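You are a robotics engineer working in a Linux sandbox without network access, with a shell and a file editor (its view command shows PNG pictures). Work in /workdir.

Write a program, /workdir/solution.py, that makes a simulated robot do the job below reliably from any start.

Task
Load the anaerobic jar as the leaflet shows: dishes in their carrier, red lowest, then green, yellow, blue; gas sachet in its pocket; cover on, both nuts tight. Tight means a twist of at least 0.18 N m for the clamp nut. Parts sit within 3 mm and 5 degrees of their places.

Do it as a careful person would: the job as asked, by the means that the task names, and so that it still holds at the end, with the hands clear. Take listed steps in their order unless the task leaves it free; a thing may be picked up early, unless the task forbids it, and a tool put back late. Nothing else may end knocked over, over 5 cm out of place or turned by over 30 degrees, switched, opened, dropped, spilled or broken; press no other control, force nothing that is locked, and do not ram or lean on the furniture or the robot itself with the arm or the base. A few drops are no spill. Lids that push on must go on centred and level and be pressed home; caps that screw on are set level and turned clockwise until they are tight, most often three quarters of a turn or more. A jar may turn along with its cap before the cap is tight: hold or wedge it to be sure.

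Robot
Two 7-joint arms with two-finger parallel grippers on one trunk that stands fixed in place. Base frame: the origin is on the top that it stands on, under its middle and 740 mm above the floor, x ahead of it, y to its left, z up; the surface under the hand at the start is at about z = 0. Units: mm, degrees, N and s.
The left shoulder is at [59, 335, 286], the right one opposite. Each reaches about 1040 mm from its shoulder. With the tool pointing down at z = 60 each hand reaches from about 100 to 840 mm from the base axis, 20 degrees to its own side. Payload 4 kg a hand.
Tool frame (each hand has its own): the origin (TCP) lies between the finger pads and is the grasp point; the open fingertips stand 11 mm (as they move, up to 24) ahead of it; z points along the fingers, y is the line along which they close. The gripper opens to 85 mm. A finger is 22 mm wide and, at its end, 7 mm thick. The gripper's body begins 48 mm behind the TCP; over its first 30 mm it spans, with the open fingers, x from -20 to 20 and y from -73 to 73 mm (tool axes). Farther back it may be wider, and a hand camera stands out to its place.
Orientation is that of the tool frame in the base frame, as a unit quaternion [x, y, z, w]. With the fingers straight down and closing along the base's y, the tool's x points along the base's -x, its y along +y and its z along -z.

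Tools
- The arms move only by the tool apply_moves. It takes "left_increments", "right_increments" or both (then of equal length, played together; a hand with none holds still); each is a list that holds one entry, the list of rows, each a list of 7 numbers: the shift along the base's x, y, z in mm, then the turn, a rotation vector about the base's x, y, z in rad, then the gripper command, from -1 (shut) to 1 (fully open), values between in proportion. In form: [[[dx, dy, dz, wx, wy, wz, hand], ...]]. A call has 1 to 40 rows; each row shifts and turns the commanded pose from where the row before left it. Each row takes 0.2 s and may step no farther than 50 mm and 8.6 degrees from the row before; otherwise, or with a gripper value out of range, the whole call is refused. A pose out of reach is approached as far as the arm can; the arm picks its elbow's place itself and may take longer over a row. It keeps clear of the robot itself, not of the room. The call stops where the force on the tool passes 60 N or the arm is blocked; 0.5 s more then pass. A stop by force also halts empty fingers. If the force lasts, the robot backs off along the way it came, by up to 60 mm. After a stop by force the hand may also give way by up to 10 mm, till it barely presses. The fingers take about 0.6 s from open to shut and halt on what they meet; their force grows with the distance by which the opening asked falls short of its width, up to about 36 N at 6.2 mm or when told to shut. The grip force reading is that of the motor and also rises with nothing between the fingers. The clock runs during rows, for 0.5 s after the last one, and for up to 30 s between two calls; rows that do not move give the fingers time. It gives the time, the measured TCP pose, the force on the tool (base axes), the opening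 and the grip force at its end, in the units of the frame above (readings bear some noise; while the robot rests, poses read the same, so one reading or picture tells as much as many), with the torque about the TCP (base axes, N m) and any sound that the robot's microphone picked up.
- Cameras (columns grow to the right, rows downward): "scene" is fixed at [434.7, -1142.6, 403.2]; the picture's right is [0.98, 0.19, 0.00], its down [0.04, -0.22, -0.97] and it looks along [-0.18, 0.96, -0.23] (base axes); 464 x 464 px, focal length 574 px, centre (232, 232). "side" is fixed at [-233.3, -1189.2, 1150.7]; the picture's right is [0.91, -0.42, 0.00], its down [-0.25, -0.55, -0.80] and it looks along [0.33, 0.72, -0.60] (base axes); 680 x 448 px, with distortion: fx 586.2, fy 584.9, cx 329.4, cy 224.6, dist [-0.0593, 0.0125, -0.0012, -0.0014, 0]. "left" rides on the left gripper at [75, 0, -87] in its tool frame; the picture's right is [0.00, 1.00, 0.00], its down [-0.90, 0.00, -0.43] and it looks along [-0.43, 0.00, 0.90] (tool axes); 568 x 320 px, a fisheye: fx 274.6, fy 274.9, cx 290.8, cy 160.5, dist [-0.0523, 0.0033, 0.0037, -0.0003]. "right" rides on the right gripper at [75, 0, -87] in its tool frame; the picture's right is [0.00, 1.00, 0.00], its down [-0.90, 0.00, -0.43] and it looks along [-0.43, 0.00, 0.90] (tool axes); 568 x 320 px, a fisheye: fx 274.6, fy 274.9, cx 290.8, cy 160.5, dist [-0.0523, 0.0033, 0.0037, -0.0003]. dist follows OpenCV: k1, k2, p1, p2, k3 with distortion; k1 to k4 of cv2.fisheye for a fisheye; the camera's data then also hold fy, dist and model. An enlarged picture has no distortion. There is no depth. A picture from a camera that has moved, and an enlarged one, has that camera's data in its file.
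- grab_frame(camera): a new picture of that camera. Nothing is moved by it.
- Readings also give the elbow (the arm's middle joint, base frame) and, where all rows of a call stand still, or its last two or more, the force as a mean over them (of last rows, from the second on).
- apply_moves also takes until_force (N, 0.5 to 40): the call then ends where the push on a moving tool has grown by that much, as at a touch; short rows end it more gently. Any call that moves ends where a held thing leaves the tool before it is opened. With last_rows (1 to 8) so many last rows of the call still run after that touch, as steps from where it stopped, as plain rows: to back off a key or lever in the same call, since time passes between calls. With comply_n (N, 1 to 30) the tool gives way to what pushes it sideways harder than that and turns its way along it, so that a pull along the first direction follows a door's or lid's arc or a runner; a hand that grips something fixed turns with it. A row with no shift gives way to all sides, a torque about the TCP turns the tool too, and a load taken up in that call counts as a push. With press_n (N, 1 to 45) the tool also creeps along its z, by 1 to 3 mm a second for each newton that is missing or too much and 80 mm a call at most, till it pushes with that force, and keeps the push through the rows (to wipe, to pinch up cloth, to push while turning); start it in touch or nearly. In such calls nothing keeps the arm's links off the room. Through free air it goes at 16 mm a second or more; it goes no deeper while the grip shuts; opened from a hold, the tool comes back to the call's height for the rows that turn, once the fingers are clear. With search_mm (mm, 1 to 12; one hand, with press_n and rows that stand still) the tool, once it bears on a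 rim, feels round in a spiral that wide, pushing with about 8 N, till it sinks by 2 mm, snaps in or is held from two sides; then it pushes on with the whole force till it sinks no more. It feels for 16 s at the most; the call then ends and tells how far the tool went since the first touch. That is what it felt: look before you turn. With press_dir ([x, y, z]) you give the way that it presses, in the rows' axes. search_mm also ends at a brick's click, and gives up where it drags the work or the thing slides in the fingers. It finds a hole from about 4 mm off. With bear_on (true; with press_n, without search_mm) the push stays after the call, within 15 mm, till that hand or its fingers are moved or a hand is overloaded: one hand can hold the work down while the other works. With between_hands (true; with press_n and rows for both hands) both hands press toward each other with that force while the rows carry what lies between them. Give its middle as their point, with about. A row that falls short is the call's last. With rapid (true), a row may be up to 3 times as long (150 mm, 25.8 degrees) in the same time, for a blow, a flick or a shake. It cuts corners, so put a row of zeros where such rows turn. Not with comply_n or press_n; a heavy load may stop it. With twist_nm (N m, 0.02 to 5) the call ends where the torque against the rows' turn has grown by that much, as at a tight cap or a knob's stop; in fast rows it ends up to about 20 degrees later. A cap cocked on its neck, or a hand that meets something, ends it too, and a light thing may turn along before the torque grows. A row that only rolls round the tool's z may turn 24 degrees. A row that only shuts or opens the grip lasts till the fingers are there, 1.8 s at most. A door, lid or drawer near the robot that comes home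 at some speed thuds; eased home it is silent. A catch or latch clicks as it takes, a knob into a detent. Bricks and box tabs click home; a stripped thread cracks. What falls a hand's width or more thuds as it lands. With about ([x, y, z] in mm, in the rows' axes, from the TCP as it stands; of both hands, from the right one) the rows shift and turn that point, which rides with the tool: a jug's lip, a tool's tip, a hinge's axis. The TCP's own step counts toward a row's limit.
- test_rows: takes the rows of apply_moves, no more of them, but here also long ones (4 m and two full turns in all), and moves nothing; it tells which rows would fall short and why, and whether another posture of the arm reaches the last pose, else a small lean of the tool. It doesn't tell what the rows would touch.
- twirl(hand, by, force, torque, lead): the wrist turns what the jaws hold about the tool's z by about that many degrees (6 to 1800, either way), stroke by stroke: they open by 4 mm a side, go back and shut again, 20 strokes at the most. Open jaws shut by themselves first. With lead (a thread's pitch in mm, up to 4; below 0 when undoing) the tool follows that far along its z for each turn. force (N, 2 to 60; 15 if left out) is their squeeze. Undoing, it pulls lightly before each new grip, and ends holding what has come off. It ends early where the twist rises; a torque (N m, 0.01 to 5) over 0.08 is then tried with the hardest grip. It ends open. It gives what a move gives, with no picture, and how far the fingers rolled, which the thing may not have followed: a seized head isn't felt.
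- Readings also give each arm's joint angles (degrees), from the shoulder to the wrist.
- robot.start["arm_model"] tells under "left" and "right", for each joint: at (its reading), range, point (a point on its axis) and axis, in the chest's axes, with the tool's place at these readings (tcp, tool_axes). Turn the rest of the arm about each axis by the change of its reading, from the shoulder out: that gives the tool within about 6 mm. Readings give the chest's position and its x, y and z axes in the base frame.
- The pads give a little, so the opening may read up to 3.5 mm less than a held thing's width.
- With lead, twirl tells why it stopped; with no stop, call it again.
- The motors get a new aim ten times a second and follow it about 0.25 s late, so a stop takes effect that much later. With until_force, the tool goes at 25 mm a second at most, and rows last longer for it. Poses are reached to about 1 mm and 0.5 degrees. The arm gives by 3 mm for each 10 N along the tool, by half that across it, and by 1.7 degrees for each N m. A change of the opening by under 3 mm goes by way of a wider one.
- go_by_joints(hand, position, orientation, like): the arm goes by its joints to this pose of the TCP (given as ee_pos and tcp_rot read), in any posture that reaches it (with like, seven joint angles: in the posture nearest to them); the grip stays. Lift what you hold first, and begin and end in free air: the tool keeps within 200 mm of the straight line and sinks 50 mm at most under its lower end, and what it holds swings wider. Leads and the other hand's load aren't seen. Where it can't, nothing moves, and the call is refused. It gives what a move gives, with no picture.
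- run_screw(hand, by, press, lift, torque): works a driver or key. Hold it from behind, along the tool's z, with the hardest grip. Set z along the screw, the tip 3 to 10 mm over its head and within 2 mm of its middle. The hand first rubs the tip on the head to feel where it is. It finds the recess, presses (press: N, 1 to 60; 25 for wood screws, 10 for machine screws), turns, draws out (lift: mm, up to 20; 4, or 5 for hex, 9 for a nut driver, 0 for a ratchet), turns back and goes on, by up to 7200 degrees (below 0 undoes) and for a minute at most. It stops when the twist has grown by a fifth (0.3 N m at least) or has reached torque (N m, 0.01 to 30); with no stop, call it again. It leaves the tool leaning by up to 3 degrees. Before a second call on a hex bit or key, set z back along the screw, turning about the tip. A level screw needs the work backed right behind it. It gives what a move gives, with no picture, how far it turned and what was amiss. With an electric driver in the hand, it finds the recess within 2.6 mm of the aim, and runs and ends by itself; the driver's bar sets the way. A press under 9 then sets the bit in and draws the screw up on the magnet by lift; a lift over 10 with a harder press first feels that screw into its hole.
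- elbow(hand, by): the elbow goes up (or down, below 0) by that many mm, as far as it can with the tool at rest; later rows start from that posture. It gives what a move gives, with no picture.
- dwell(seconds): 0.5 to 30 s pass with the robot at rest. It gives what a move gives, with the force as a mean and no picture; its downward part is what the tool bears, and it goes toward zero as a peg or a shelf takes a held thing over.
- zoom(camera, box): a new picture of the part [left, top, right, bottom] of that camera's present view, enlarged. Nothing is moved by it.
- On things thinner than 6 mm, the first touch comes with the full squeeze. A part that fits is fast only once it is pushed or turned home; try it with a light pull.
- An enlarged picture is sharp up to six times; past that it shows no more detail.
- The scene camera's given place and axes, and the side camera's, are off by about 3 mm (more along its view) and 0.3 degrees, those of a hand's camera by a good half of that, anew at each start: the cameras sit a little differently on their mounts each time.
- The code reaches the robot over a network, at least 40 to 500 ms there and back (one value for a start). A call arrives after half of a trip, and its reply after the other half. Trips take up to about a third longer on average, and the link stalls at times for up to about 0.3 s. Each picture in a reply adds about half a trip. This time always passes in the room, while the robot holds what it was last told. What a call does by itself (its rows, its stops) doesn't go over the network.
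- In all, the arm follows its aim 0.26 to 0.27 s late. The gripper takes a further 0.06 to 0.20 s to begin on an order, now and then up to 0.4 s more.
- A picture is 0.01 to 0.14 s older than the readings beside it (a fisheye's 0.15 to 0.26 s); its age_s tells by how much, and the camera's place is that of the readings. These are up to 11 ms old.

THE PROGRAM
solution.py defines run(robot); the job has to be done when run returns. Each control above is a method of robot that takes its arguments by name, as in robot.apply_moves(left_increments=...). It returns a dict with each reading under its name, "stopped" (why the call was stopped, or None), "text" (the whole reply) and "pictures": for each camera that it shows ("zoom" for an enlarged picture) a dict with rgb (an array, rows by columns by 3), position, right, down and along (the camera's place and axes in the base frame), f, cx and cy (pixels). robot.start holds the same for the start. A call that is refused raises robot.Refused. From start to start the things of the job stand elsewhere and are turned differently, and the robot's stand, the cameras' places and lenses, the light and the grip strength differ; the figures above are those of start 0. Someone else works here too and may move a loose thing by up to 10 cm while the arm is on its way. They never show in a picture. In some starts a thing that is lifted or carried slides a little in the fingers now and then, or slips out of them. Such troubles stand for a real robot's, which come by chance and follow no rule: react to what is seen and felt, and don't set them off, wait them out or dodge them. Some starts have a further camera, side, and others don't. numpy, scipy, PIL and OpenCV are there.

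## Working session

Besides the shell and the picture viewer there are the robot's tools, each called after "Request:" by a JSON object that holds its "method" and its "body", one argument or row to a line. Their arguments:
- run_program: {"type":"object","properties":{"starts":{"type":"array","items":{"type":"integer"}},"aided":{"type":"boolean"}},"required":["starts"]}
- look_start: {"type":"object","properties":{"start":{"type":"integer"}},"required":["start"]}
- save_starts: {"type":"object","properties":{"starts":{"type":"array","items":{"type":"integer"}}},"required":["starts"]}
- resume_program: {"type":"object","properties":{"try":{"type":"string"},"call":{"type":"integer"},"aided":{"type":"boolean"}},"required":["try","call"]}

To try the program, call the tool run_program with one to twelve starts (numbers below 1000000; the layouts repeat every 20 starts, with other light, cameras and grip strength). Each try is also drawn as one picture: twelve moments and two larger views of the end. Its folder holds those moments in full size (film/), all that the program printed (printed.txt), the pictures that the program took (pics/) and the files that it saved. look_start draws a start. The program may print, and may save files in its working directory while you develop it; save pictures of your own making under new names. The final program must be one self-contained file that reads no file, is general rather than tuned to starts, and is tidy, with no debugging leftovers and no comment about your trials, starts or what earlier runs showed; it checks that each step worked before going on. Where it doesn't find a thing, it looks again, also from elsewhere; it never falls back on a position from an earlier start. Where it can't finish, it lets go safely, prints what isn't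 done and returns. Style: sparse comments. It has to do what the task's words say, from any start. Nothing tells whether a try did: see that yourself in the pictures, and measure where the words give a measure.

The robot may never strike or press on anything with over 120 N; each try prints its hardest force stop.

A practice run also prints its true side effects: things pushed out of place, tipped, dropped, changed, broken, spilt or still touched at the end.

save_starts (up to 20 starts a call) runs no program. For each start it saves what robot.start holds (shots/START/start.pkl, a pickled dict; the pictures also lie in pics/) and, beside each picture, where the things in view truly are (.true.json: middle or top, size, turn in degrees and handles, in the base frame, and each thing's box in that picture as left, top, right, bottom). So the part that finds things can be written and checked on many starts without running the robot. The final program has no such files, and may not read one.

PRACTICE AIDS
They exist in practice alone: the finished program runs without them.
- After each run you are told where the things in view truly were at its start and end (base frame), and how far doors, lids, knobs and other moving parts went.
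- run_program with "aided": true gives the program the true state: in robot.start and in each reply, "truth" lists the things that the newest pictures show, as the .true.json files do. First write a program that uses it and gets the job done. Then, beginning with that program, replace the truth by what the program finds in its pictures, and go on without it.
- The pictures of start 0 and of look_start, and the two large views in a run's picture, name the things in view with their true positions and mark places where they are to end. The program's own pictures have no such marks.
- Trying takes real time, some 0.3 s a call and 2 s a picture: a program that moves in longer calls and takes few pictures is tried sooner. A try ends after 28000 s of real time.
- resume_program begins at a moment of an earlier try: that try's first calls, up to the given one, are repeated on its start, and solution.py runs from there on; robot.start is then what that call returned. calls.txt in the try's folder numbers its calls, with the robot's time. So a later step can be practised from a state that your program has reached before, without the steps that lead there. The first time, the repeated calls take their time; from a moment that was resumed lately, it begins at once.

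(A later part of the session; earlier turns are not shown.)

```bash
cd /workdir/dev; cat parts/70_job.py; cat devrun.py build_dev.sh ed.py
```

```text
# ---------------------------------------------------------------- the job

NUT_SEAT, PITCH, TIGHT = RIM + COVER_PLATE, 1.0, 0.27
MOST_TROUBLES = 16


class Berth:
    """Where a part belongs: its seats in the receiver, and how far above them its guides begin."""

    def __init__(self, part, receiver, seats, grips, mouth, push):
        self.part, self.receiver, self.seats, self.grips, self.mouth, self.push = part, receiver, seats, grips, mouth, push


class Job(Hands):
    def __init__(self, robot):
        super().__init__(robot)
        scene = self.scene
        heights = [TRAY + DISH_HEIGHT * k for k in range(len(scene.dishes))]
        upright = [grip for grip in NUT.grips if grip.pitch == 0]
        self.berths = [
            *[Berth(dish, scene.carrier, [place(z=z)], DISH_GRIPS[:2], 65 - z, 5) for dish, z in zip(scene.dishes, heights)],
            Berth(scene.carrier, scene.jar, [place(0, SEAT_Y, JAR_FLOOR)], CARRIER.grips[:10], 7, 6),
            Berth(scene.sachet, scene.jar, [place(0, POCKET_Y, JAR_FLOOR)], SACHET.grips, 53, 8),
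            Berth(scene.cover, scene.jar, [place(z=RIM)], COVER.grips, STUD_TOP - RIM, 12),
            *[Berth(nut, scene.jar, [place(x, 0, NUT_SEAT) for x, _ in STUDS], upright, STUD_TOP - NUT_SEAT, 3)
              for nut in scene.nuts]]
        self.loose_nuts = list(scene.nuts)

    # Taking up and setting down

    def close_on(self, move, part):
        """Brings the open fingers round the part, checking its place on the way, and shuts them."""
        arm, grip = move.arm, move.grip
        self.scene.note_place(part, move.source)
        arm.ask_opening(grip.width + (18 if part.holder is None else 12))
        self.travel(arm, raised(move.source @ grip.pose, 45))
        if not self.match(self.close_up(arm, part, 6), part, 6, 5, FLAT if part.holder is None else LEVEL):
            self.find(part, [arm], spread=8, turned=10, sides=2)
            self.travel(arm, raised(part.pose @ grip.pose, 45))
        if apart(part.pose, move.source) > 8:
            raise Trouble(f"the {part.name} has been moved")
        pose = part.pose @ grip.pose
        self.go(arm, [raised(pose, 25)], step=12)
        try:
            self.go(arm, [raised(pose, 5)], step=5, until_force=4)
            self.go(arm, [pose], step=2, until_force=4)
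            note("grip at", arm.pose, "err", arm.pose[:3, 3] - pose[:3, 3], turn_between(arm.pose, pose))  #dev
            arm.set_opening(0)
            note("closed", arm.opening, arm.reading("ft_force"), arm.reading("grasp_force"), arm.pose)  #dev
            if not grip.width - 5 < arm.opening < grip.width + 3:
                arm.set_opening(grip.width + 12)
                raise Trouble(f"the fingers did not close on the {part.name}")
        except Trouble:
            part.root().lost = True
            if part.failures:
                self.barred.append((arm, pose))
            raise
        part.grip = grip

    def pick(self, move, part):
        self.close_on(move, part)
        part.pass_to(move.arm)
        part.offset[1, 3] = inverse(move.grip.pose)[1, 3]
        part.seated = False
        self.go(move.arm, [raised(move.arm.pose, 12)], step=6)

    def measure_hold(self, arm, part):
        """Notes how the part lies in the fingers; returns whether the picture showed it."""
        view = self.close_up(arm, part, 8)
        edges = functools.partial(moved_edges, self.scene.shape(part), part.offset)
        starts = [shift([x, 0, z, 0, lean, 0]) for x, z, lean in
                  ((0, 0, 0), (0, 5, 0), (4, 2, 0), (-4, 2, 0), (0, 2, 7), (0, 2, -7), (0, 10, 0), (0, 2, 15), (0, 2, -15))]
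        best, share = arm.pose, 0.0
        for start in starts:
            pose, found = fit([view], edges, arm.pose @ start, FREE, (4.0, 3.0, 1.5, 0.8, 0.6),
                              stiffness=np.array([0.2, 0.2, 0.2, 3.0, 0.3, 0.3]))
            if found > share + 0.03:
                best, share = pose, found
            if share > 0.85:
                break
        keep(view, part, best @ part.offset, share)  #dev
        change = inverse(arm.pose) @ best  #dev
        note("in hand", part.name, "pic", view.index, "moved", change[:3, 3], turn_between(np.eye(4), change), "share", share)  #dev
        if share > 0.6:
            part.seen_at(best @ part.offset)
        return share > 0.6

    def lower(self, arm, part, goal, mouth, push):
        """Lets the held part down until it bears; returns its height over the goal, or None if nothing bore it."""
        pose = goal @ inverse(part.offset)
        stages = [(mouth + 8, 5, 3), (mouth + 2.5, 2, 3), (max(mouth - 6, 3), 1.5, push), (3, 4, push), (-3, 1, 3)]
        for height, step, force in stages:
            if height < arm.pose[2, 3] - pose[2, 3] - 1:
                stopped = arm.follow([raised(pose, height)], step=step, until_force=force)
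                self.check_load(arm)
                if height == mouth + 2.5 and not stopped:
                    arm.settle(raised(pose, height))
                note("  lower", height, "off", arm.pose[:3, 3] - pose[:3, 3], turn_between(arm.pose, pose), arm.reading("ft_force"), arm.opening)  #dev
                if stopped:
                    return arm.pose[2, 3] - pose[2, 3]
        return None

    def let_go(self, arm, part, holder):
        arm.set_opening(part.grip.width + 9)
        part.pass_to(holder)
        self.go(arm, [raised(arm.pose, 20)], step=8, until_force=6)

    def set_down(self, arm, part, spot, holder=None):
        self.travel(arm, raised(spot @ inverse(part.offset), 40))
        self.measure_hold(arm, part)
        left = self.lower(arm, part, spot, 0 if holder is None else 25, 3)
        if left is not None and left > 5:
            self.barred.append((arm, spot @ part.grip.pose))
            raise Trouble(f"something is in the way of the {part.name}")
        self.let_go(arm, part, holder)
        part.seen_at(spot)

    def put_aside(self, arm, part):
        """Sets the held part back on the bench, the sachet into its stand."""
        if part is self.scene.sachet:
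            spot = max(part.twins(raised(self.scene.stand.pose, SACHET_FOOT)),
                       key=lambda twin: arm.reach(twin @ inverse(part.offset)))
            return self.set_down(arm, part, spot, self.scene.stand)
        planner = Planner(self.scene, part, None, self.barred)
        move = planner.by_way_of(lambda spot: 1.0, [Move(1.0, arm, part.grip, part.pose)])
        if not move.arm:
            raise Trouble(f"there is no room for the {part.name}")
        return self.set_down(arm, part, move.goal)

    def shift_part(self, move, part):
        self.pick(move, part)
        self.set_down(move.arm, part, move.goal)

    # Placing

    def free_seats(self, berth):
        taken = [other.offset for other in self.scene.riders(berth.receiver)
                 if other.kind is berth.part.kind and other is not berth.part]
        return [seat for seat in berth.seats if all(apart(seat, offset) > 20 for offset in taken)]

    def ends(self, planner, berth):
        return [end for seat in self.free_seats(berth) for end in planner.ends(berth.receiver.pose @ seat, berth.grips)]

    def clear_carrier(self, berth):
        """Moves the carrier to where the hands can load it and lift it, if they cannot where it stands."""
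        carrier = self.scene.carrier
        planner = Planner(self.scene, carrier, self.scene.jar, self.barred)

        def loadable(spot):
            return max(planner.rated(arm, spot @ berth.seats[0] @ grip.pose, grip.width + 6, planner.loose)
                       for arm in self.arms for grip in berth.grips)

        if loadable(carrier.pose) < 0.45:
            ends = self.ends(planner, next(other for other in self.berths if other.part is carrier))
            move = planner.by_way_of(lambda spot: min(loadable(spot), max(0.3, planner.direct(spot, ends).score)))
            note("carrier first", loadable(carrier.pose), move.score, move.goal)  #dev
            if move.arm and loadable(move.goal) > loadable(carrier.pose) + 0.1:
                self.shift_part(move, carrier)

    def bring(self, berth):
        """Picks the part up in a grip that suits its seat, after moving it on the bench if none does."""
        part = berth.part
        for stops in range(3):
            planner = Planner(self.scene, part, berth.receiver, self.barred)
            ends = self.ends(planner, berth)
            move = planner.direct(part.pose, ends)
            note("plan", part.name, move.score, move.arm and (move.arm.side, move.grip.pitch))  #dev
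            if move.score < (0.4, 0.2, -2)[stops] and part is not self.scene.sachet:
                detour = planner.by_way_of(lambda spot: planner.direct(spot, ends).score)
                note("detour", detour.score, detour.arm and (detour.arm.side, detour.grip.pitch), detour.goal)  #dev
                if detour.arm and detour.score > move.score:
                    self.shift_part(detour, part)
                    continue
            if move.arm:
                return self.pick(move, part)
        raise Trouble(f"no grip takes the {part.name} to its place")

    def aim(self, arm, berth):
        """Measures the receiver; returns the seat, turned the way that suits the hand, and its pose."""
        part, receiver = berth.part, berth.receiver
        obstacles = self.scene.obstacles(arm, part, receiver) - [0, 0, 0, 3]

        def ease(seat):
            return rate(arm, receiver.pose @ seat @ inverse(part.offset), arm.opening + 6, obstacles)

        seat = max((twin for seat in self.free_seats(berth) for twin in part.twins(seat)), key=ease)
        self.find(receiver, [arm], receiver.pose @ seat @ inverse(part.offset), 8, 6)
        if ease(seat) <= 0:
            part.failures += 2
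            raise Trouble(f"this grip does not take the {part.name} to its place")
        return seat, receiver.pose @ seat

    def hover(self, arm, part, pose):
        """Brings the held part to the pose and makes up for how it lies in the fingers."""
        self.travel(arm, pose @ inverse(part.offset))
        if not self.measure_hold(arm, part) and not part.failures:
            raise Trouble(f"the {part.name} has shifted in the fingers")
        self.go(arm, [pose @ inverse(part.offset)], step=5)

    def insert(self, arm, berth):
        part, receiver = berth.part, berth.receiver
        seat, goal = self.aim(arm, berth)
        if receiver is self.scene.carrier:
            aside = goal @ place(0, -7)
            self.hover(arm, part, at_height(aside, 114))
            self.go(arm, [at_height(aside, 76) @ inverse(part.offset)], step=5, until_force=3)
        else:
            self.hover(arm, part, at_height(goal, CRUISE))
        left = self.lower(arm, part, goal, berth.mouth, berth.push)
        note("left", part.name, left)  #dev
        if left is None or left > 2.5:
            raise Trouble(f"the {part.name} did not come to its seat")
        self.let_go(arm, part, receiver)
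        part.offset = seat
        self.go(arm, [self.above(arm, arm.pose)], pause=2)

    def inspect(self, berth, arm=None):
        """Checks by a picture that the part sits on a seat, and marks it as seated or not."""
        part, receiver = berth.part, berth.receiver
        view = self.close_up(arm, receiver, 6) if arm else None
        if not (view and self.match(view, receiver, 4, 3, bare=True) and self.match(view, part, 4, 10, LEVEL)):
            arm, view = self.find(receiver, spread=8, turned=6)
            if not self.match(view, part, 6, 180, LEVEL):
                try:
                    self.find(part, spread=6, free=LEVEL)
                except Trouble:
                    part.pass_to(None)
                    part.offset[2, 3], part.lost = 0.0, True
                    raise
        miss = min((inverse(seat) @ part.offset for seat in berth.seats), key=lambda pose: np.linalg.norm(pose[:3, 3]))
        note("seated", part.name, miss)  #dev
        part.seated = bool(np.linalg.norm(miss[:2, 3]) < 2.8 and abs(miss[2, 3]) < 4
                           and abs(wrap(yaw_of(miss), part.kind.period)) < 4.5)
        if not part.seated:
            raise Trouble(f"the {part.name} does not sit right")
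        part.offset[2, 3] = berth.seats[0][2, 3]

    # Nuts

    def stroke(self, arm, axis):
        """The yaw at which a clockwise stroke round the axis begins, and the stroke's length."""
        grip = NUT.grips[0].pose
        middle = tool(*axis, NUT_SEAT + grip[2, 3], 0)
        middle = place(*axis) @ place(yaw=-arm.roll(middle)) @ inverse(place(*axis)) @ middle
        obstacles = self.scene.obstacles(arm, self.scene.jar)
        rolls = np.arange(120, -121, -30)
        free = [rate(arm, middle @ place(yaw=-roll), 35, obstacles) > 0 for roll in rolls]
        runs = [[roll for roll, _ in run] for good, run in itertools.groupby(zip(rolls, free), lambda pair: pair[1]) if good]
        run = max(runs, key=len, default=[])
        if len(run) < 3:
            raise Trouble("the hand has no room to turn the nut")
        return yaw_of(middle) + run[0], float(run[0] - run[-1])

    def start_nut(self, arm, berth):
        """Sets the held nut on its stud and turns it until the thread holds it."""
        nut = berth.part
        _, goal = self.aim(arm, berth)
        yaw, length = self.stroke(arm, goal[:2, 3])
        goal = goal @ place(yaw=yaw - yaw_of(goal @ inverse(nut.offset)))
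        self.hover(arm, nut, raised(goal, 32))
        left = self.lower(arm, nut, goal, berth.mouth, berth.push)
        note("left", nut.name, left)  #dev
        if left is None or not 4 < left < berth.mouth - 0.4:
            raise Trouble(f"the {nut.name} did not find its stud")
        poses = [raised(goal, left - 1.5 * share) @ place(yaw=-length * share) @ inverse(nut.offset)
                 for share in np.linspace(0, 1, int(length / 8) + 1)[1:]]
        arm.follow(poses, twist_nm=0.12)
        note("first stroke", nut.pose, arm.reading("ft_force"), arm.reading("wrist_torque"))  #dev
        self.check_load(arm)
        self.let_go(arm, nut, berth.receiver)
        nut.seated = True

    def nut_height(self, arm, nut):
        """Looks at a nut on its stud; returns how far above its seat it is."""
        self.go(arm, [at_height(arm.pose, nut.pose[2, 3] + 65)], pause=2)
        if not self.match(self.close_up(arm, nut, 6), nut, 4, 15, LEVEL):
            try:
                self.find(nut, [arm], spread=6, free=LEVEL)
            except Trouble:
                self.find(self.scene.jar, spread=8, turned=6)
                nut.pass_to(None)
                nut.offset[2, 3], nut.lost, nut.seated = 0.0, True, False
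                raise
        return nut.pose[2, 3] - NUT_SEAT

    def tighten(self, nut, arm=None):
        """Turns a started nut down until it bears the twist; returns by how many degrees it went."""
        if arm is None:
            planner = Planner(self.scene, nut, self.scene.jar, self.barred)
            move = max(planner.takes(nut.pose, [grip for grip in NUT.grips if grip.pitch == 0]),
                       key=lambda move: move.score, default=None)
            if move is None:
                raise Trouble(f"no hand reaches the {nut.name}")
            arm = move.arm
            arm.ask_opening(36)
            self.travel(arm, at_height(move.source @ move.grip.pose, nut.pose[2, 3] + 65))
        height, total, snug = self.nut_height(arm, nut), 0.0, False
        axis = nut.pose[:2, 3]
        first, length = self.stroke(arm, axis)
        arm.ask_opening(36)
        for _ in range(int(4200 / length)):
            yaw = first - (first - yaw_of(nut.pose) - 15) % 30
            pose = tool(*axis, NUT_SEAT + max(height, 0) + NUT.grips[0].pose[2, 3], yaw)
            arm.spin(arm.roll(arm.pose) - arm.roll(pose), 23.5)
            self.go(arm, [pose], step=5, until_force=5)
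            arm.set_opening(0)
            if not 20 < arm.opening < 29:
                arm.set_opening(36)
                raise Trouble(f"the fingers did not close on the {nut.name}")
            before, snug = arm.roll(arm.pose), snug or height < 0.5
            by = min(length, 90 if snug else length)
            stopped = arm.spin(by, 4 if snug else 23.5, 0 if snug else PITCH * by / 360, twist_nm=TIGHT if snug else 0.1)
            turned, twist = before - arm.roll(arm.pose), abs(arm.reading("wrist_torque")[2])
            note("stroke", round(height, 1), "turned", round(turned), "snug" * bool(snug), arm.pose, arm.opening, arm.reading("ft_force"), arm.reading("wrist_torque"), "q7", arm.reading("joint angles")[6])  #dev
            arm.set_opening(36)
            total, height = total + turned, height - PITCH * turned / 360
            nut.seen_at(place(*axis, NUT_SEAT + max(height, 0), yaw_of(arm.pose) - 15))
            if stopped and snug and twist > 0.8 * TIGHT:
                break
            snug = snug or bool(stopped)
        else:
            raise Trouble(f"the {nut.name} does not get tight")
        height = self.nut_height(arm, nut)
        note("tight", nut.name, "total", total, "height", height)  #dev
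        if height > 2.5:
            raise Trouble(f"the {nut.name} binds above its seat")
        return total

    # The whole

    def advance(self):
        """Does the next thing that is left; returns False when nothing is."""
        scene = self.scene
        berth = next((berth for berth in self.berths if not berth.part.seated), None)
        nut = next((nut for nut in self.loose_nuts if nut.seated), None)
        if any(part.lost for part in scene.parts):
            self.take_stock()
        elif not all(arm.calibrated for arm in self.arms):
            self.calibrate(max((arm for arm in self.arms if not arm.calibrated), key=lambda arm: apart(arm.pose, arm.rest)))
        elif berth:
            self.fill(berth)
        elif nut:
            self.finish_nut(nut)
        else:
            return False
        return True

    def fill(self, berth):
        part = self.current = berth.part
        if part.holder not in self.arms:
            if berth.receiver is self.scene.carrier:
                self.clear_carrier(berth)
            self.bring(berth)
        arm = part.holder
        if part.kind is NUT:
            self.start_nut(arm, berth)
            self.finish_nut(part, arm)
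        else:
            self.insert(arm, berth)
            self.inspect(berth, arm)

    def finish_nut(self, nut, arm=None):
        """Tightens the nut; if it turned far, the other one has to be tried again."""
        self.current = nut
        turned = self.tighten(nut, arm)
        self.loose_nuts = [other for other in self.scene.nuts if other is not nut and (turned > 30 or other in self.loose_nuts)]

    def recover(self):
        """Lifts the hands clear, and sets down a part that has failed too often in its grip."""
        for arm in self.arms:
            part = self.scene.held_by(arm)
            if self.above(arm, arm.pose)[2, 3] > arm.pose[2, 3] + 1:
                self.go(arm, [self.above(arm, arm.pose)], step=5, until_force=15)
            if part and part.failures >= 3 and part is not self.scene.sachet:
                self.put_aside(arm, part)
                part.failures = 1

    def begin(self):
        for arm in self.arms:
            arm.follow([at_height(arm.pose, arm.rest[2, 3])])
        for arm in self.arms:
            try:
                arm.unwind()
            except Trouble:
                self.rest(arm)
            note("unwound", arm.pose, arm.reading("joint angles"))  #dev

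    def end(self):
        for arm in self.arms:
            for _ in range(3):
                try:
                    self.recover()
                    if self.scene.held_by(arm):
                        self.put_aside(arm, self.scene.held_by(arm))
                    self.rest(arm)
                    break
                except Trouble as trouble:
                    print(f"While clearing away: {trouble}.")

    def work(self):
        troubles, steps = 0, [self.begin]
        self.current = None
        while troubles < MOST_TROUBLES:
            try:
                if steps:
                    steps.pop()()
                if not self.advance():
                    break
            except Trouble as trouble:
                print(f"Trying again: {trouble}.")
                troubles, steps = troubles + 1, [self.recover]
                if self.current:
                    self.current.failures += 1
        self.end()
        return ([f"the {berth.part.name} is not in its place" for berth in self.berths if not berth.part.seated]
                + [f"the {nut.name} is not tight" for nut in self.loose_nuts])


def run(robot):
    undone = Job(robot).work()
    print(f"Not done: {'; '.join(undone)}." if undone else "The jar is loaded and closed.")
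KEPT=[]
def keep(view,part,pose,share):
    import pickle
    KEPT.append(dict(index=view.index,name=part.name,mount=view.mount.copy(),tool=view.tool,prior=part.pose,pose=pose,share=share,clear=np.packbits(view.clear),held=isinstance(part.holder,Arm),holder=getattr(part.holder,'name',None)))
    pickle.dump(KEPT,open('kept.pkl','wb'))
    for t in note.link.reply.get('truth') or []:
        if part.name.split()[-1] in t['name'] and 'leaflet' not in t['name'] and np.linalg.norm(np.subtract(t['centre'],carry(pose,[0,0,part.kind.height/2])))<12:
            note('    truth',t['centre'],t['yaw'],t['tilt'],t['foot_top_z'])
_run=run
def run(robot):
    import sys,traceback
    out=sys.stdout; sys.stdout=open('log.txt','w',buffering=1); np.set_printoptions(suppress=True,linewidth=200)
    try: _run(robot)
    except Exception: traceback.print_exc(file=sys.stdout)
    sys.stdout=out
    for l in open('log.txt'):
        if not l.startswith('['): print(l.rstrip()[:160])
#!/bin/bash
cd /workdir/dev
cat parts/*.py devrun.py "$@" > ../solution.py
python3 -m py_compile ../solution.py
def sub(f,*pairs):
    s=open(f).read()
    for a,b in pairs:
        if s.count(a)!=1: print('MISS',f,s.count(a),repr(a[:90])); continue
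        s=s.replace(a,b)
    open(f,'w').write(s)
```

```bash
cd /workdir/dev; cat mock.py; cat dv.py | head -120; cat s1.py
```

```text
import sys,pickle,json,os,time,random,numpy as np
from scipy.spatial.transform import Rotation as R
os.makedirs(f'/tmp/mock{os.getpid()}',exist_ok=True); os.chdir(f'/tmp/mock{os.getpid()}')
G={}; exec(compile(open('/workdir/solution.py').read(),'solution.py','exec'),G)
globals().update({k:G[k] for k in 'place inverse apart yaw_of carry drum Part at_height'.split()})
TRUTH=json.load(open('/workdir/dev/truth.json')); CHAOS=float(os.environ.get('CHAOS',0))
NAMES={'jar':'jar','carrier':'carrier','red dish':'red','green dish':'green','yellow dish':'yellow','blue dish':'blue','sachet stand':'sachet','cover':'cover','first nut':'nut1','second nut':'nut2'}
W=dict(dish=56.2,carrier=10.9,sachet=39.9,cover=27.9,nut=26)
class Hand:
    def __init__(s,m,side): s.m,s.side=m,side
    @property
    def pose(s):
        T=np.eye(4); T[:3,3]=s.m.s[s.side+'_ee_pos']; T[:3,:3]=R.from_quat(s.m.s[s.side+'_tcp_rot']).as_matrix(); return T
class Mock:
    class Refused(Exception): pass
    def __init__(s,i):
        s.start=pickle.load(open(f'/workdir/shots/{i%20}/start.pkl','rb')); s.s={k:v for k,v in s.start.items() if k not in('pictures','arm_model')}; s.pics=0; s.T=T=TRUTH[str(i%20)]
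        s.w=G['Scene']([]); s.by={p.name:p for p in s.w.parts}; s.hands={k:Hand(s,k) for k in('left','right')}; s.rng=random.Random(i); s.thread={}; s.events=[]
        for n,k in NAMES.items(): s.by[n].offset=place(*T[k][:2],0,T[k][2])
    def support(s,p):
        w=s.w; P=p.pose; best=(0,None)
        if p in w.dishes and apart(P,w.carrier.pose)<9: best=(w.carrier.pose[2,3]+3+15*len(w.riders(w.carrier)),w.carrier)
        if p is w.sachet and apart(P,w.stand.pose)<5: best=(5,w.stand)
        if apart(P,w.jar.pose)<90: best=(136.3 if p in w.nuts else 118 if p is w.cover else 8,w.jar)
        return best
    def drop(s,p):
        z,h=s.support(p); P=p.pose; p.holder=None; p.offset=place(*P[:2,3],z,yaw_of(P)); p.pass_to(h)
        if p in s.w.nuts and h: s.thread[p]=133.5; p.offset[2,3]=133.5
    def apply_moves(s,**k):
        stop=None
        for side,h in s.hands.items():
            rows=k.get(side+'_increments',[[]])[0]; assert len(rows)<=40
            for r in rows:
                assert np.linalg.norm(r[:3])<=50 and np.degrees(np.linalg.norm(r[3:6]))<=(24 if not any(r[:2]) else 8.6) and abs(r[6])<=1,r
                s.s[side+'_ee_pos']=list(np.add(s.s[side+'_ee_pos'],r[:3])); s.s[side+'_tcp_rot']=list((R.from_rotvec(r[3:6])*R.from_quat(s.s[side+'_tcp_rot'])).as_quat())
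                s.s['time']+=max(0.2,np.linalg.norm(r[:3])/25 if 'until_force' in k else 0); s.s[side+'_wrist_torque']=[0,0,0]
                p=next((p for p in s.w.parts if p.holder is h),None)
                if r[6]>-1:
                    s.s[side+'_width']=(r[6]+1)*42.5
                    if p: s.drop(p)
                elif not p:
                    c=[q for q in s.w.parts if q.kind.grips and min(np.linalg.norm((q.pose@g.pose-h.pose)[:3,3]) for g in q.kind.grips[:12])<13]
                    s.s[side+'_width']=W[c[-1].name.split()[-1]] if c else 0
                    if c and c[-1] in s.thread:
                        n=c[-1]; s.thread[n]+=np.degrees(r[5])/360; n.offset=at_height(n.offset@place(yaw=np.degrees(r[5])),max(127,s.thread[n])); tq=max(0,127-s.thread[n])*2; s.s[side+'_wrist_torque']=[0,0,tq]
                        if tq>k.get('twist_nm',9): stop='twist'; break
                    elif c: c[-1].pass_to(h)
                elif r[2]<0 and 'until_force' in k and p.pose[2,3]<s.support(p)[0]:
                    s.s[side+'_ee_pos'][2]+=s.support(p)[0]-p.pose[2,3]; stop='force'; break
                elif r[2]>10 and p is not s.w.sachet and s.rng.random()<CHAOS*0.04 and s.support(p)[1] is None:
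                    s.drop(p); s.s[side+'_width']=0; stop='left'; s.events.append('slip '+p.name); break
            if len(rows)>8 and s.rng.random()<CHAOS*0.02:
                p=s.rng.choice([p for p in s.w.parts if p.holder is None])
                for _ in range(30):
                    P=place(s.rng.uniform(-70,70),s.rng.uniform(-70,70))@p.pose@place(yaw=s.rng.uniform(-30,30))
                    if 120<P[0,3]<470 and abs(P[1,3])<300 and all(apart(P,q.pose)>q.kind.radius+p.kind.radius+25 for q in s.w.parts if q is not p and q.holder is None): p.offset=P; s.events.append('moved '+p.name); break
        s.s['time']+=0.8; return s.reply(stop)
    def reply(s,stop=None):
        for a in s.job.arms: s.s[a.side+'_elbow']=a.posture(s.hands[a.side].pose)[0]
        return dict(s.s,stopped=stop)
    def go_by_joints(s,hand,position,orientation,like): s.s[hand+'_ee_pos']=position; s.s[hand+'_tcp_rot']=orientation; s.s['time']+=4; return s.reply()
    def test_rows(s,**k): return {'every row is in reach':1}
    def zoom(s,camera,box=(0,0,5,5)):
        s.pics+=1; assert 0<=box[0]<box[2]<=568 and 0<=box[1]<box[3]<=320,box
        T=s.hands[camera].pose; p=dict(rgb=np.zeros((8,8,3)),position=T[:3,:3]@[75,0,-87]+T[:3,3],right=T[:3,1],down=T[:3,:3]@[-.9024,0,-.4309],along=T[:3,:3]@[-.4309,0,.9024],f=300,cx=284,cy=284)
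        return {'pictures':{'zoom':p,camera:p}}
    grab_frame=zoom
def match(self,view,part,spread,turned,free=None,bare=False):
    for q in m.w.parts:
        if q.kind is part.kind and np.linalg.norm((q.pose-part.pose)[:3,3])<spread+3:
            P=min(q.twins(q.pose),key=lambda t:abs(G['wrap'](yaw_of(t)-yaw_of(part.pose))))
            if abs(G['wrap'](yaw_of(P)-yaw_of(part.pose)))<turned+6: self.scene.note_place(part,P); return True
    return False
class Chart:
    def __init__(s,v): pass
    def candidates(s,signs,lift=0): return [(1.0,place(*p.pose[:2,3]+[2,-3])) for p in m.w.parts if p.kind.signs and p.kind.signs[0]==signs[0] and abs(p.pose[2,3]-lift)<6]
    def surroundings(s,parts):
        pts=[drum(r,330,at) for at,r in G['ROBOT_COLUMNS']]
        if 'leaflet' in m.T: pts.append(carry(place(*m.T['leaflet'][:2],0,m.T['leaflet'][2]),[(x,-99+150*t,15+265*t) for x in np.arange(-215,216,10) for t in np.linspace(0,1,30)]))
        return np.vstack(pts)
G['Hands'].match=match; G['Chart']=Chart; G['fit']=lambda v,e,p,*a,**k:(p,0.9); G['keep']=lambda *a:0
init=G['Job'].__init__
def ini(self,robot): init(self,robot); robot.job=self
G['Job'].__init__=ini
for i in map(int,sys.argv[1:]):
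    m=Mock(i); t=time.time(); print('==',i); G['run'](m); L=open('log.txt').read(); os.system(f'cp log.txt /tmp/mocklog{i}.txt')
    ok=all(d.holder is m.w.carrier and abs(yaw_of(d.offset))<3 for d in m.w.dishes) and all(p.holder is m.w.jar for p in (m.w.carrier,m.w.sachet,m.w.cover,*m.w.nuts)) and all(v<126.9 for v in m.thread.values())
    print('  ',ok,round(m.s['time']),'s',m.pics,'pics',m.job.link.count,'calls',L.count('detour'),'detours',L.count('carrier first'),round(time.time()-t),m.events)
import json,glob,os,sys,pickle
from PIL import Image, ImageDraw
_here=os.path.dirname(os.path.abspath(__file__))
for _f in sorted(glob.glob(_here+'/parts/*.py')): exec(compile(open(_f).read(),_f,'exec'))
np.set_printoptions(suppress=True,linewidth=200,precision=2)
TRUTH={int(k):v for k,v in json.load(open(_here+'/truth.json')).items()}
def loadview(f,mount=None,opening=85.0):
    f=f.replace('.png','')
    p=json.load(open(f+'.json')); p['rgb']=np.array(Image.open(f+'.png').convert('RGB'))
    cam=place(*p['position']); cam[:3,:3]=np.column_stack([p[k] for k in ('right','down','along')])
    rel=place(75,0,-87); rel[:3,:3]=np.column_stack([[0,1,0],[-0.9024,0,-0.4309],[-0.4309,0,0.9024]])
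    v=View(p,np.zeros(6) if mount is None else mount,cam@inverse(rel),opening); v.name=f; return v
def overlay(view,shape,pose,up=1,col=(0,255,0)):
    im=Image.fromarray(view.rgb.astype(np.uint8)); im=im.resize((im.size[0]*up,im.size[1]*up),Image.BICUBIC); d=ImageDraw.Draw(im)
    e,px,n,s=drawn(view,shape,pose)
    for u in (px+0.5)*up-0.5: d.rectangle([u[0],u[1],u[0]+1,u[1]+1],fill=col)
    return im
def grid(ims,out,cols=3,size=None):
    if size: ims=[i.resize((size,int(size*i.size[1]/i.size[0])),Image.LANCZOS) for i in ims]
    w=max(i.size[0] for i in ims); h=max(i.size[1] for i in ims)
    M=Image.new('RGB',(w*cols,h*((len(ims)+cols-1)//cols)))
    for k,i in enumerate(ims): M.paste(i,(k%cols*w,k//cols*h))
    M.save(out)
def show(p): return np.r_[p[:3,3],yaw_of(p),tilt_of(p)]
def ortho(view,pose,z,x0,x1,y0,y1,res,ticks=10):
    U,V=np.meshgrid(np.arange(x0,x1,res),np.arange(y1,y0,-res))
    im=Image.fromarray(view.sample(view.project(carry(pose,np.stack([U,V,np.full_like(U,z)],-1)))).clip(0,255).astype(np.uint8))
    d=ImageDraw.Draw(im)
    if ticks:
        for x in np.arange(np.ceil(x0/ticks)*ticks,x1,ticks):
            d.text(((x-x0)/res,0),str(int(x)),fill=(255,255,0))
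            for y in np.arange(np.ceil(y0/ticks)*ticks,y1,ticks): d.rectangle([(x-x0)/res,(y1-y)/res,(x-x0)/res+1,(y1-y)/res+1],fill=(0,255,0))
        for y in np.arange(np.ceil(y0/ticks)*ticks,y1,ticks): d.text((0,(y1-y)/res),str(int(y)),fill=(255,255,0))
    return im
def geofit(views,make,g0,pose,free=FLAT,ranges=(2,1,0.7,0.5),mounts=()):
    # make(g) -> shape; fits the geometry dict too
    keys=list(g0); g=dict(g0); free=list(free)
    for w in ranges:
        data=[]
        for v in views:
            eye=carry(inverse(pose),v.camera[:3,3]); E=make(g)(eye)
            tagged=np.column_stack([E,np.arange(len(E))])
            pts,found,n,st=trace(v,lambda e:E,pose,w)
            idx=[int(np.argmin(np.abs(E[:,:3]-p).sum(1))) for p in pts]
            D=[]
            for k in keys:
                for eps in (1e-4,-1e-4):
                    E2=make({**g,k:g[k]+eps})(eye)
                    if len(E2)==len(E): break
                D.append((E2[idx,:3]-E[idx,:3])/eps)
            data.append((v,pts,np.array(D).reshape(len(keys),len(pts),3),found,n,st))
        def res(x):
            c=np.zeros(6); c[free]=x[:len(free)]; P=pose@shift(c); dg=x[len(free):len(free)+len(keys)]; out=[]
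            ms=x[len(free)+len(keys):].reshape(-1,6)
            for v,pts,D,found,n,st in data:
                m=next((ms[i] for i,mm in enumerate(mounts) if mm is v.mount),None)
                out.append(np.sum((v.project(carry(P,pts+np.tensordot(dg,D,1)),m)-found)*n,1)*np.sqrt(st))
            return np.concatenate(out)
        x0=np.r_[np.zeros(len(free)+len(keys)),np.ravel(mounts)]
        prior=np.r_[np.full(len(free)+len(keys),0.05),np.tile([.3,.3,.3,3,3,3],len(mounts))]
        Jm=np.column_stack([(res(x0+0.01*e)-res(x0))/0.01 for e in np.eye(len(x0))]); x=x0
        for wd in w*np.array([1,.7,.5,.3,.25,.25,.25]):
            m=res(x); Wt=Jm.T/(1+(m/wd)**2)**2
            x=x-np.linalg.solve(Wt@Jm+np.diag(prior**2),Wt@m+prior**2*x)
        class r: pass
        r.x=x; r.fun=res(x)
        c=np.zeros(6); c[free]=r.x[:len(free)]; pose=pose@shift(c)
        for i,k in enumerate(keys): g[k]+=r.x[len(free)+i]
        for i,m in enumerate(mounts): m[:]=r.x[len(free)+len(keys):].reshape(-1,6)[i]
    print('pose',show(pose),'mad',np.median(np.abs(r.fun)).round(3),{k:round(float(v),2) for k,v in g.items()},*mounts)
    return pose,g
def shots(d): return sorted([f for f in glob.glob(d+'/pics/*.png') if not os.path.basename(f).startswith('000_')],key=lambda f:int(os.path.basename(f).split('_')[0]))
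def kept(run):
    d=glob.glob(f'{_here}/../runs/{run:03d}_*')[0] if isinstance(run,int) else f'{_here}/../runs/{run}'
    out=[]
    for k in pickle.load(open(d+'/kept.pkl','rb')):
        fs=shots(d)[k['index']-1:k['index']]
        if not fs: continue
        v=loadview(fs[0],k['mount']); v.tool=k['tool']; v.clear=np.unpackbits(k['clear'])[:v.clear.size].reshape(v.clear.shape)
        k['view']=v; k['run']=os.path.basename(d); out.append(k)
    return out
def kind_of(name): return DISHES[name.split()[0]] if 'dish' in name else {'jar':JAR,'carrier':CARRIER,'sachet':SACHET,'cover':COVER,'nut':NUT}[name.split()[-1]]
def sheet(ks,cols=5,size=320,out='../pics/m.png',edges=True):
    ims=[]
    for k in ks:
        im=overlay(k['view'],kind_of(k['name']).edges,k['pose']) if edges and k['pose'] is not None else Image.fromarray(k['view'].rgb.astype(np.uint8))
        im.thumbnail((size,size),Image.LANCZOS); ImageDraw.Draw(im).text((2,2),f"{k['run'][:3]} {k['index']} {k['name']} {k['share']:.2f}",fill=(255,255,0)); ims.append(im)
    grid(ims,out,cols)
def multifit(items,make,g0,ranges=(2,1.2,0.8,0.6,0.5)):
    # items: dicts with views, pose, free, tag ; make(g,tag)->shape
    keys=list(g0); g=dict(g0)
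    for w in ranges:
        rows=[]; off=len(keys); cols=[]
        for it in items:
            cols.append(off); off+=len(it['free'])
        Js,rs,ws=[],[],[]
        for it,c0 in zip(items,cols):
            for v in it['views']:
                pose=it['pose']; eye=carry(inverse(pose),v.camera[:3,3]); E=make(g,it.get('tag'))(eye)
                pts,found,n,st=trace(v,lambda e:E,pose,w)
                idx=cKDTree(E[:,:3]).query(pts)[1]
                f=lambda P,X:np.sum((v.project(carry(P,X))-found)*n,1)
                r=f(pose,pts); J=np.zeros((len(r),off))
                for i,k in enumerate(keys):
                    for eps in (1e-4,-1e-4):
                        E2=make({**g,k:g[k]+eps},it.get('tag'))(eye)
                        if len(E2)==len(E): break
                    J[:,i]=(f(pose,E2[idx,:3])-r)/eps
                for i,a in enumerate(it['free']):
                    c=np.zeros(6); c[a]=0.01; J[:,c0+i]=(f(pose@shift(c),pts)-r)/0.01
                Js.append(J); rs.append(r); ws.append(st)
        J,r,st=np.vstack(Js),np.concatenate(rs),np.concatenate(ws); x=np.zeros(off); prior=np.full(off,0.15)
        for wd in w*np.array([1,.7,.5,.3,.25,.25,.25]):
            m=r+J@x; Wt=J.T*(st/(1+(m/wd)**2)**2)
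            x=x-np.linalg.solve(Wt@J+np.diag(prior**2),Wt@m+prior**2*x)
        for i,k in enumerate(keys): g[k]+=x[i]
        for it,c0 in zip(items,cols):
            c=np.zeros(6); c[list(it['free'])]=x[c0:c0+len(it['free'])]; it['pose']=it['pose']@shift(c)
    m=r+J@x
    print('mad',np.median(np.abs(m[st>.5])).round(3),'share',np.mean(st*(np.abs(m)<.45)).round(2),{k:round(float(v),2) for k,v in g.items()})
from dv import *
import time
SIGNS=dict(
 jar=[("red",118,64,69,0.05,0.5),("red",118,50,58,0.25,0.0),("dark",8,0,40,0,0.4)],
 cover=[("plain",9,20,68,0.4,1),("bench",0,80,90,0.2,0.9),("dark",30,0,12,0,0.7)],
 carrier=[("plain",3,0,32,0.3,1),("bench",0,39,47,0.2,0.9),("dark",3,0,30,0.9,0.2),("dark",92,29,41,-0.02,0.06)],
 sachet=[("dark",4,0,28,0.1,0.7),("bench",0,48,58,0.2,0.9),("bench",70,0,6,0.7,0.1)],
 nut1=[("red",15,0,12,0.1,0.9),("red",15,17,26,0.5,0.0)],
 **{c:[(c,13,0,27,0.03,0.9),("bench",0,34,42,0.1,0.9)] for c in TINTS})
class P:
    def __init__(s,n,T): s.pose=place(*T[n][:2]); s.kind=STAND if n=='sachet' else kind_of(n+' dish' if n in TINTS else n.strip('12'))
ims=[]
for d in sys.argv[1:]:
    s=int(d.split('start')[1]); T=TRUTH[s%20]
    fs=[f for f in shots(d) if 'zoom' not in f][:8]
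    if len(fs)<6: continue
    t=time.time(); ch=Chart([loadview(f) for f in fs]); out=[]
    for n,sg in SIGNS.items():
        c=ch.candidates(sg); tr=[place(*T[k][:2]) for k in ([n,'nut2'] if n=='nut1' else [n])]
        good=[next(((v,apart(p,q)) for v,p in c if apart(p,q)<15),(0,99)) for q in tr]
        bad=next(((v,p[:2,3]) for v,p in c if min(apart(p,q) for q in tr)>15),(0,''))
        out.append(f"{n[:4]} "+",".join(f"{v:.2f}/{e:.0f}" for v,e in good)+(f" !{bad[0]:.2f}{bad[1] if bad[0]>.3 else ''}" if bad[0]>0.1 else ''))
    pts=ch.surroundings([P(n,T) for n in T if n not in('leaflet','L')])
    print(s,' | '.join(out),len(pts),round(time.time()-t,1))
    g=np.clip(ch.top/330*200+55*(ch.top>0),0,255); im=np.dstack([g,g*~ch.paper,g*~ch.paper])[::-1,::-1]
    im=Image.fromarray(im.astype(np.uint8)).resize((390,240),Image.NEAREST); D=ImageDraw.Draw(im); D.text((2,225),str(s),fill=(255,255,0))
    for n in T:
        if n not in('leaflet','L'):
            u,v=(630-T[n][1])/3,(720-T[n][0])/3; r=P(n,T).kind.radius/3; D.ellipse([u-r,v-r,u+r,v+r],outline=(0,255,0))
    if 'leaflet' in T:
        e=carry(place(*T['leaflet'][:2],0,T['leaflet'][2]),[(-210,-96.5,0),(210,-96.5,0)]); D.line([((630-y)/3,(720-x)/3) for x,y,_ in e],fill=(0,200,255))
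    ims.append(im)
grid(ims,'../pics/m.png',4)
```

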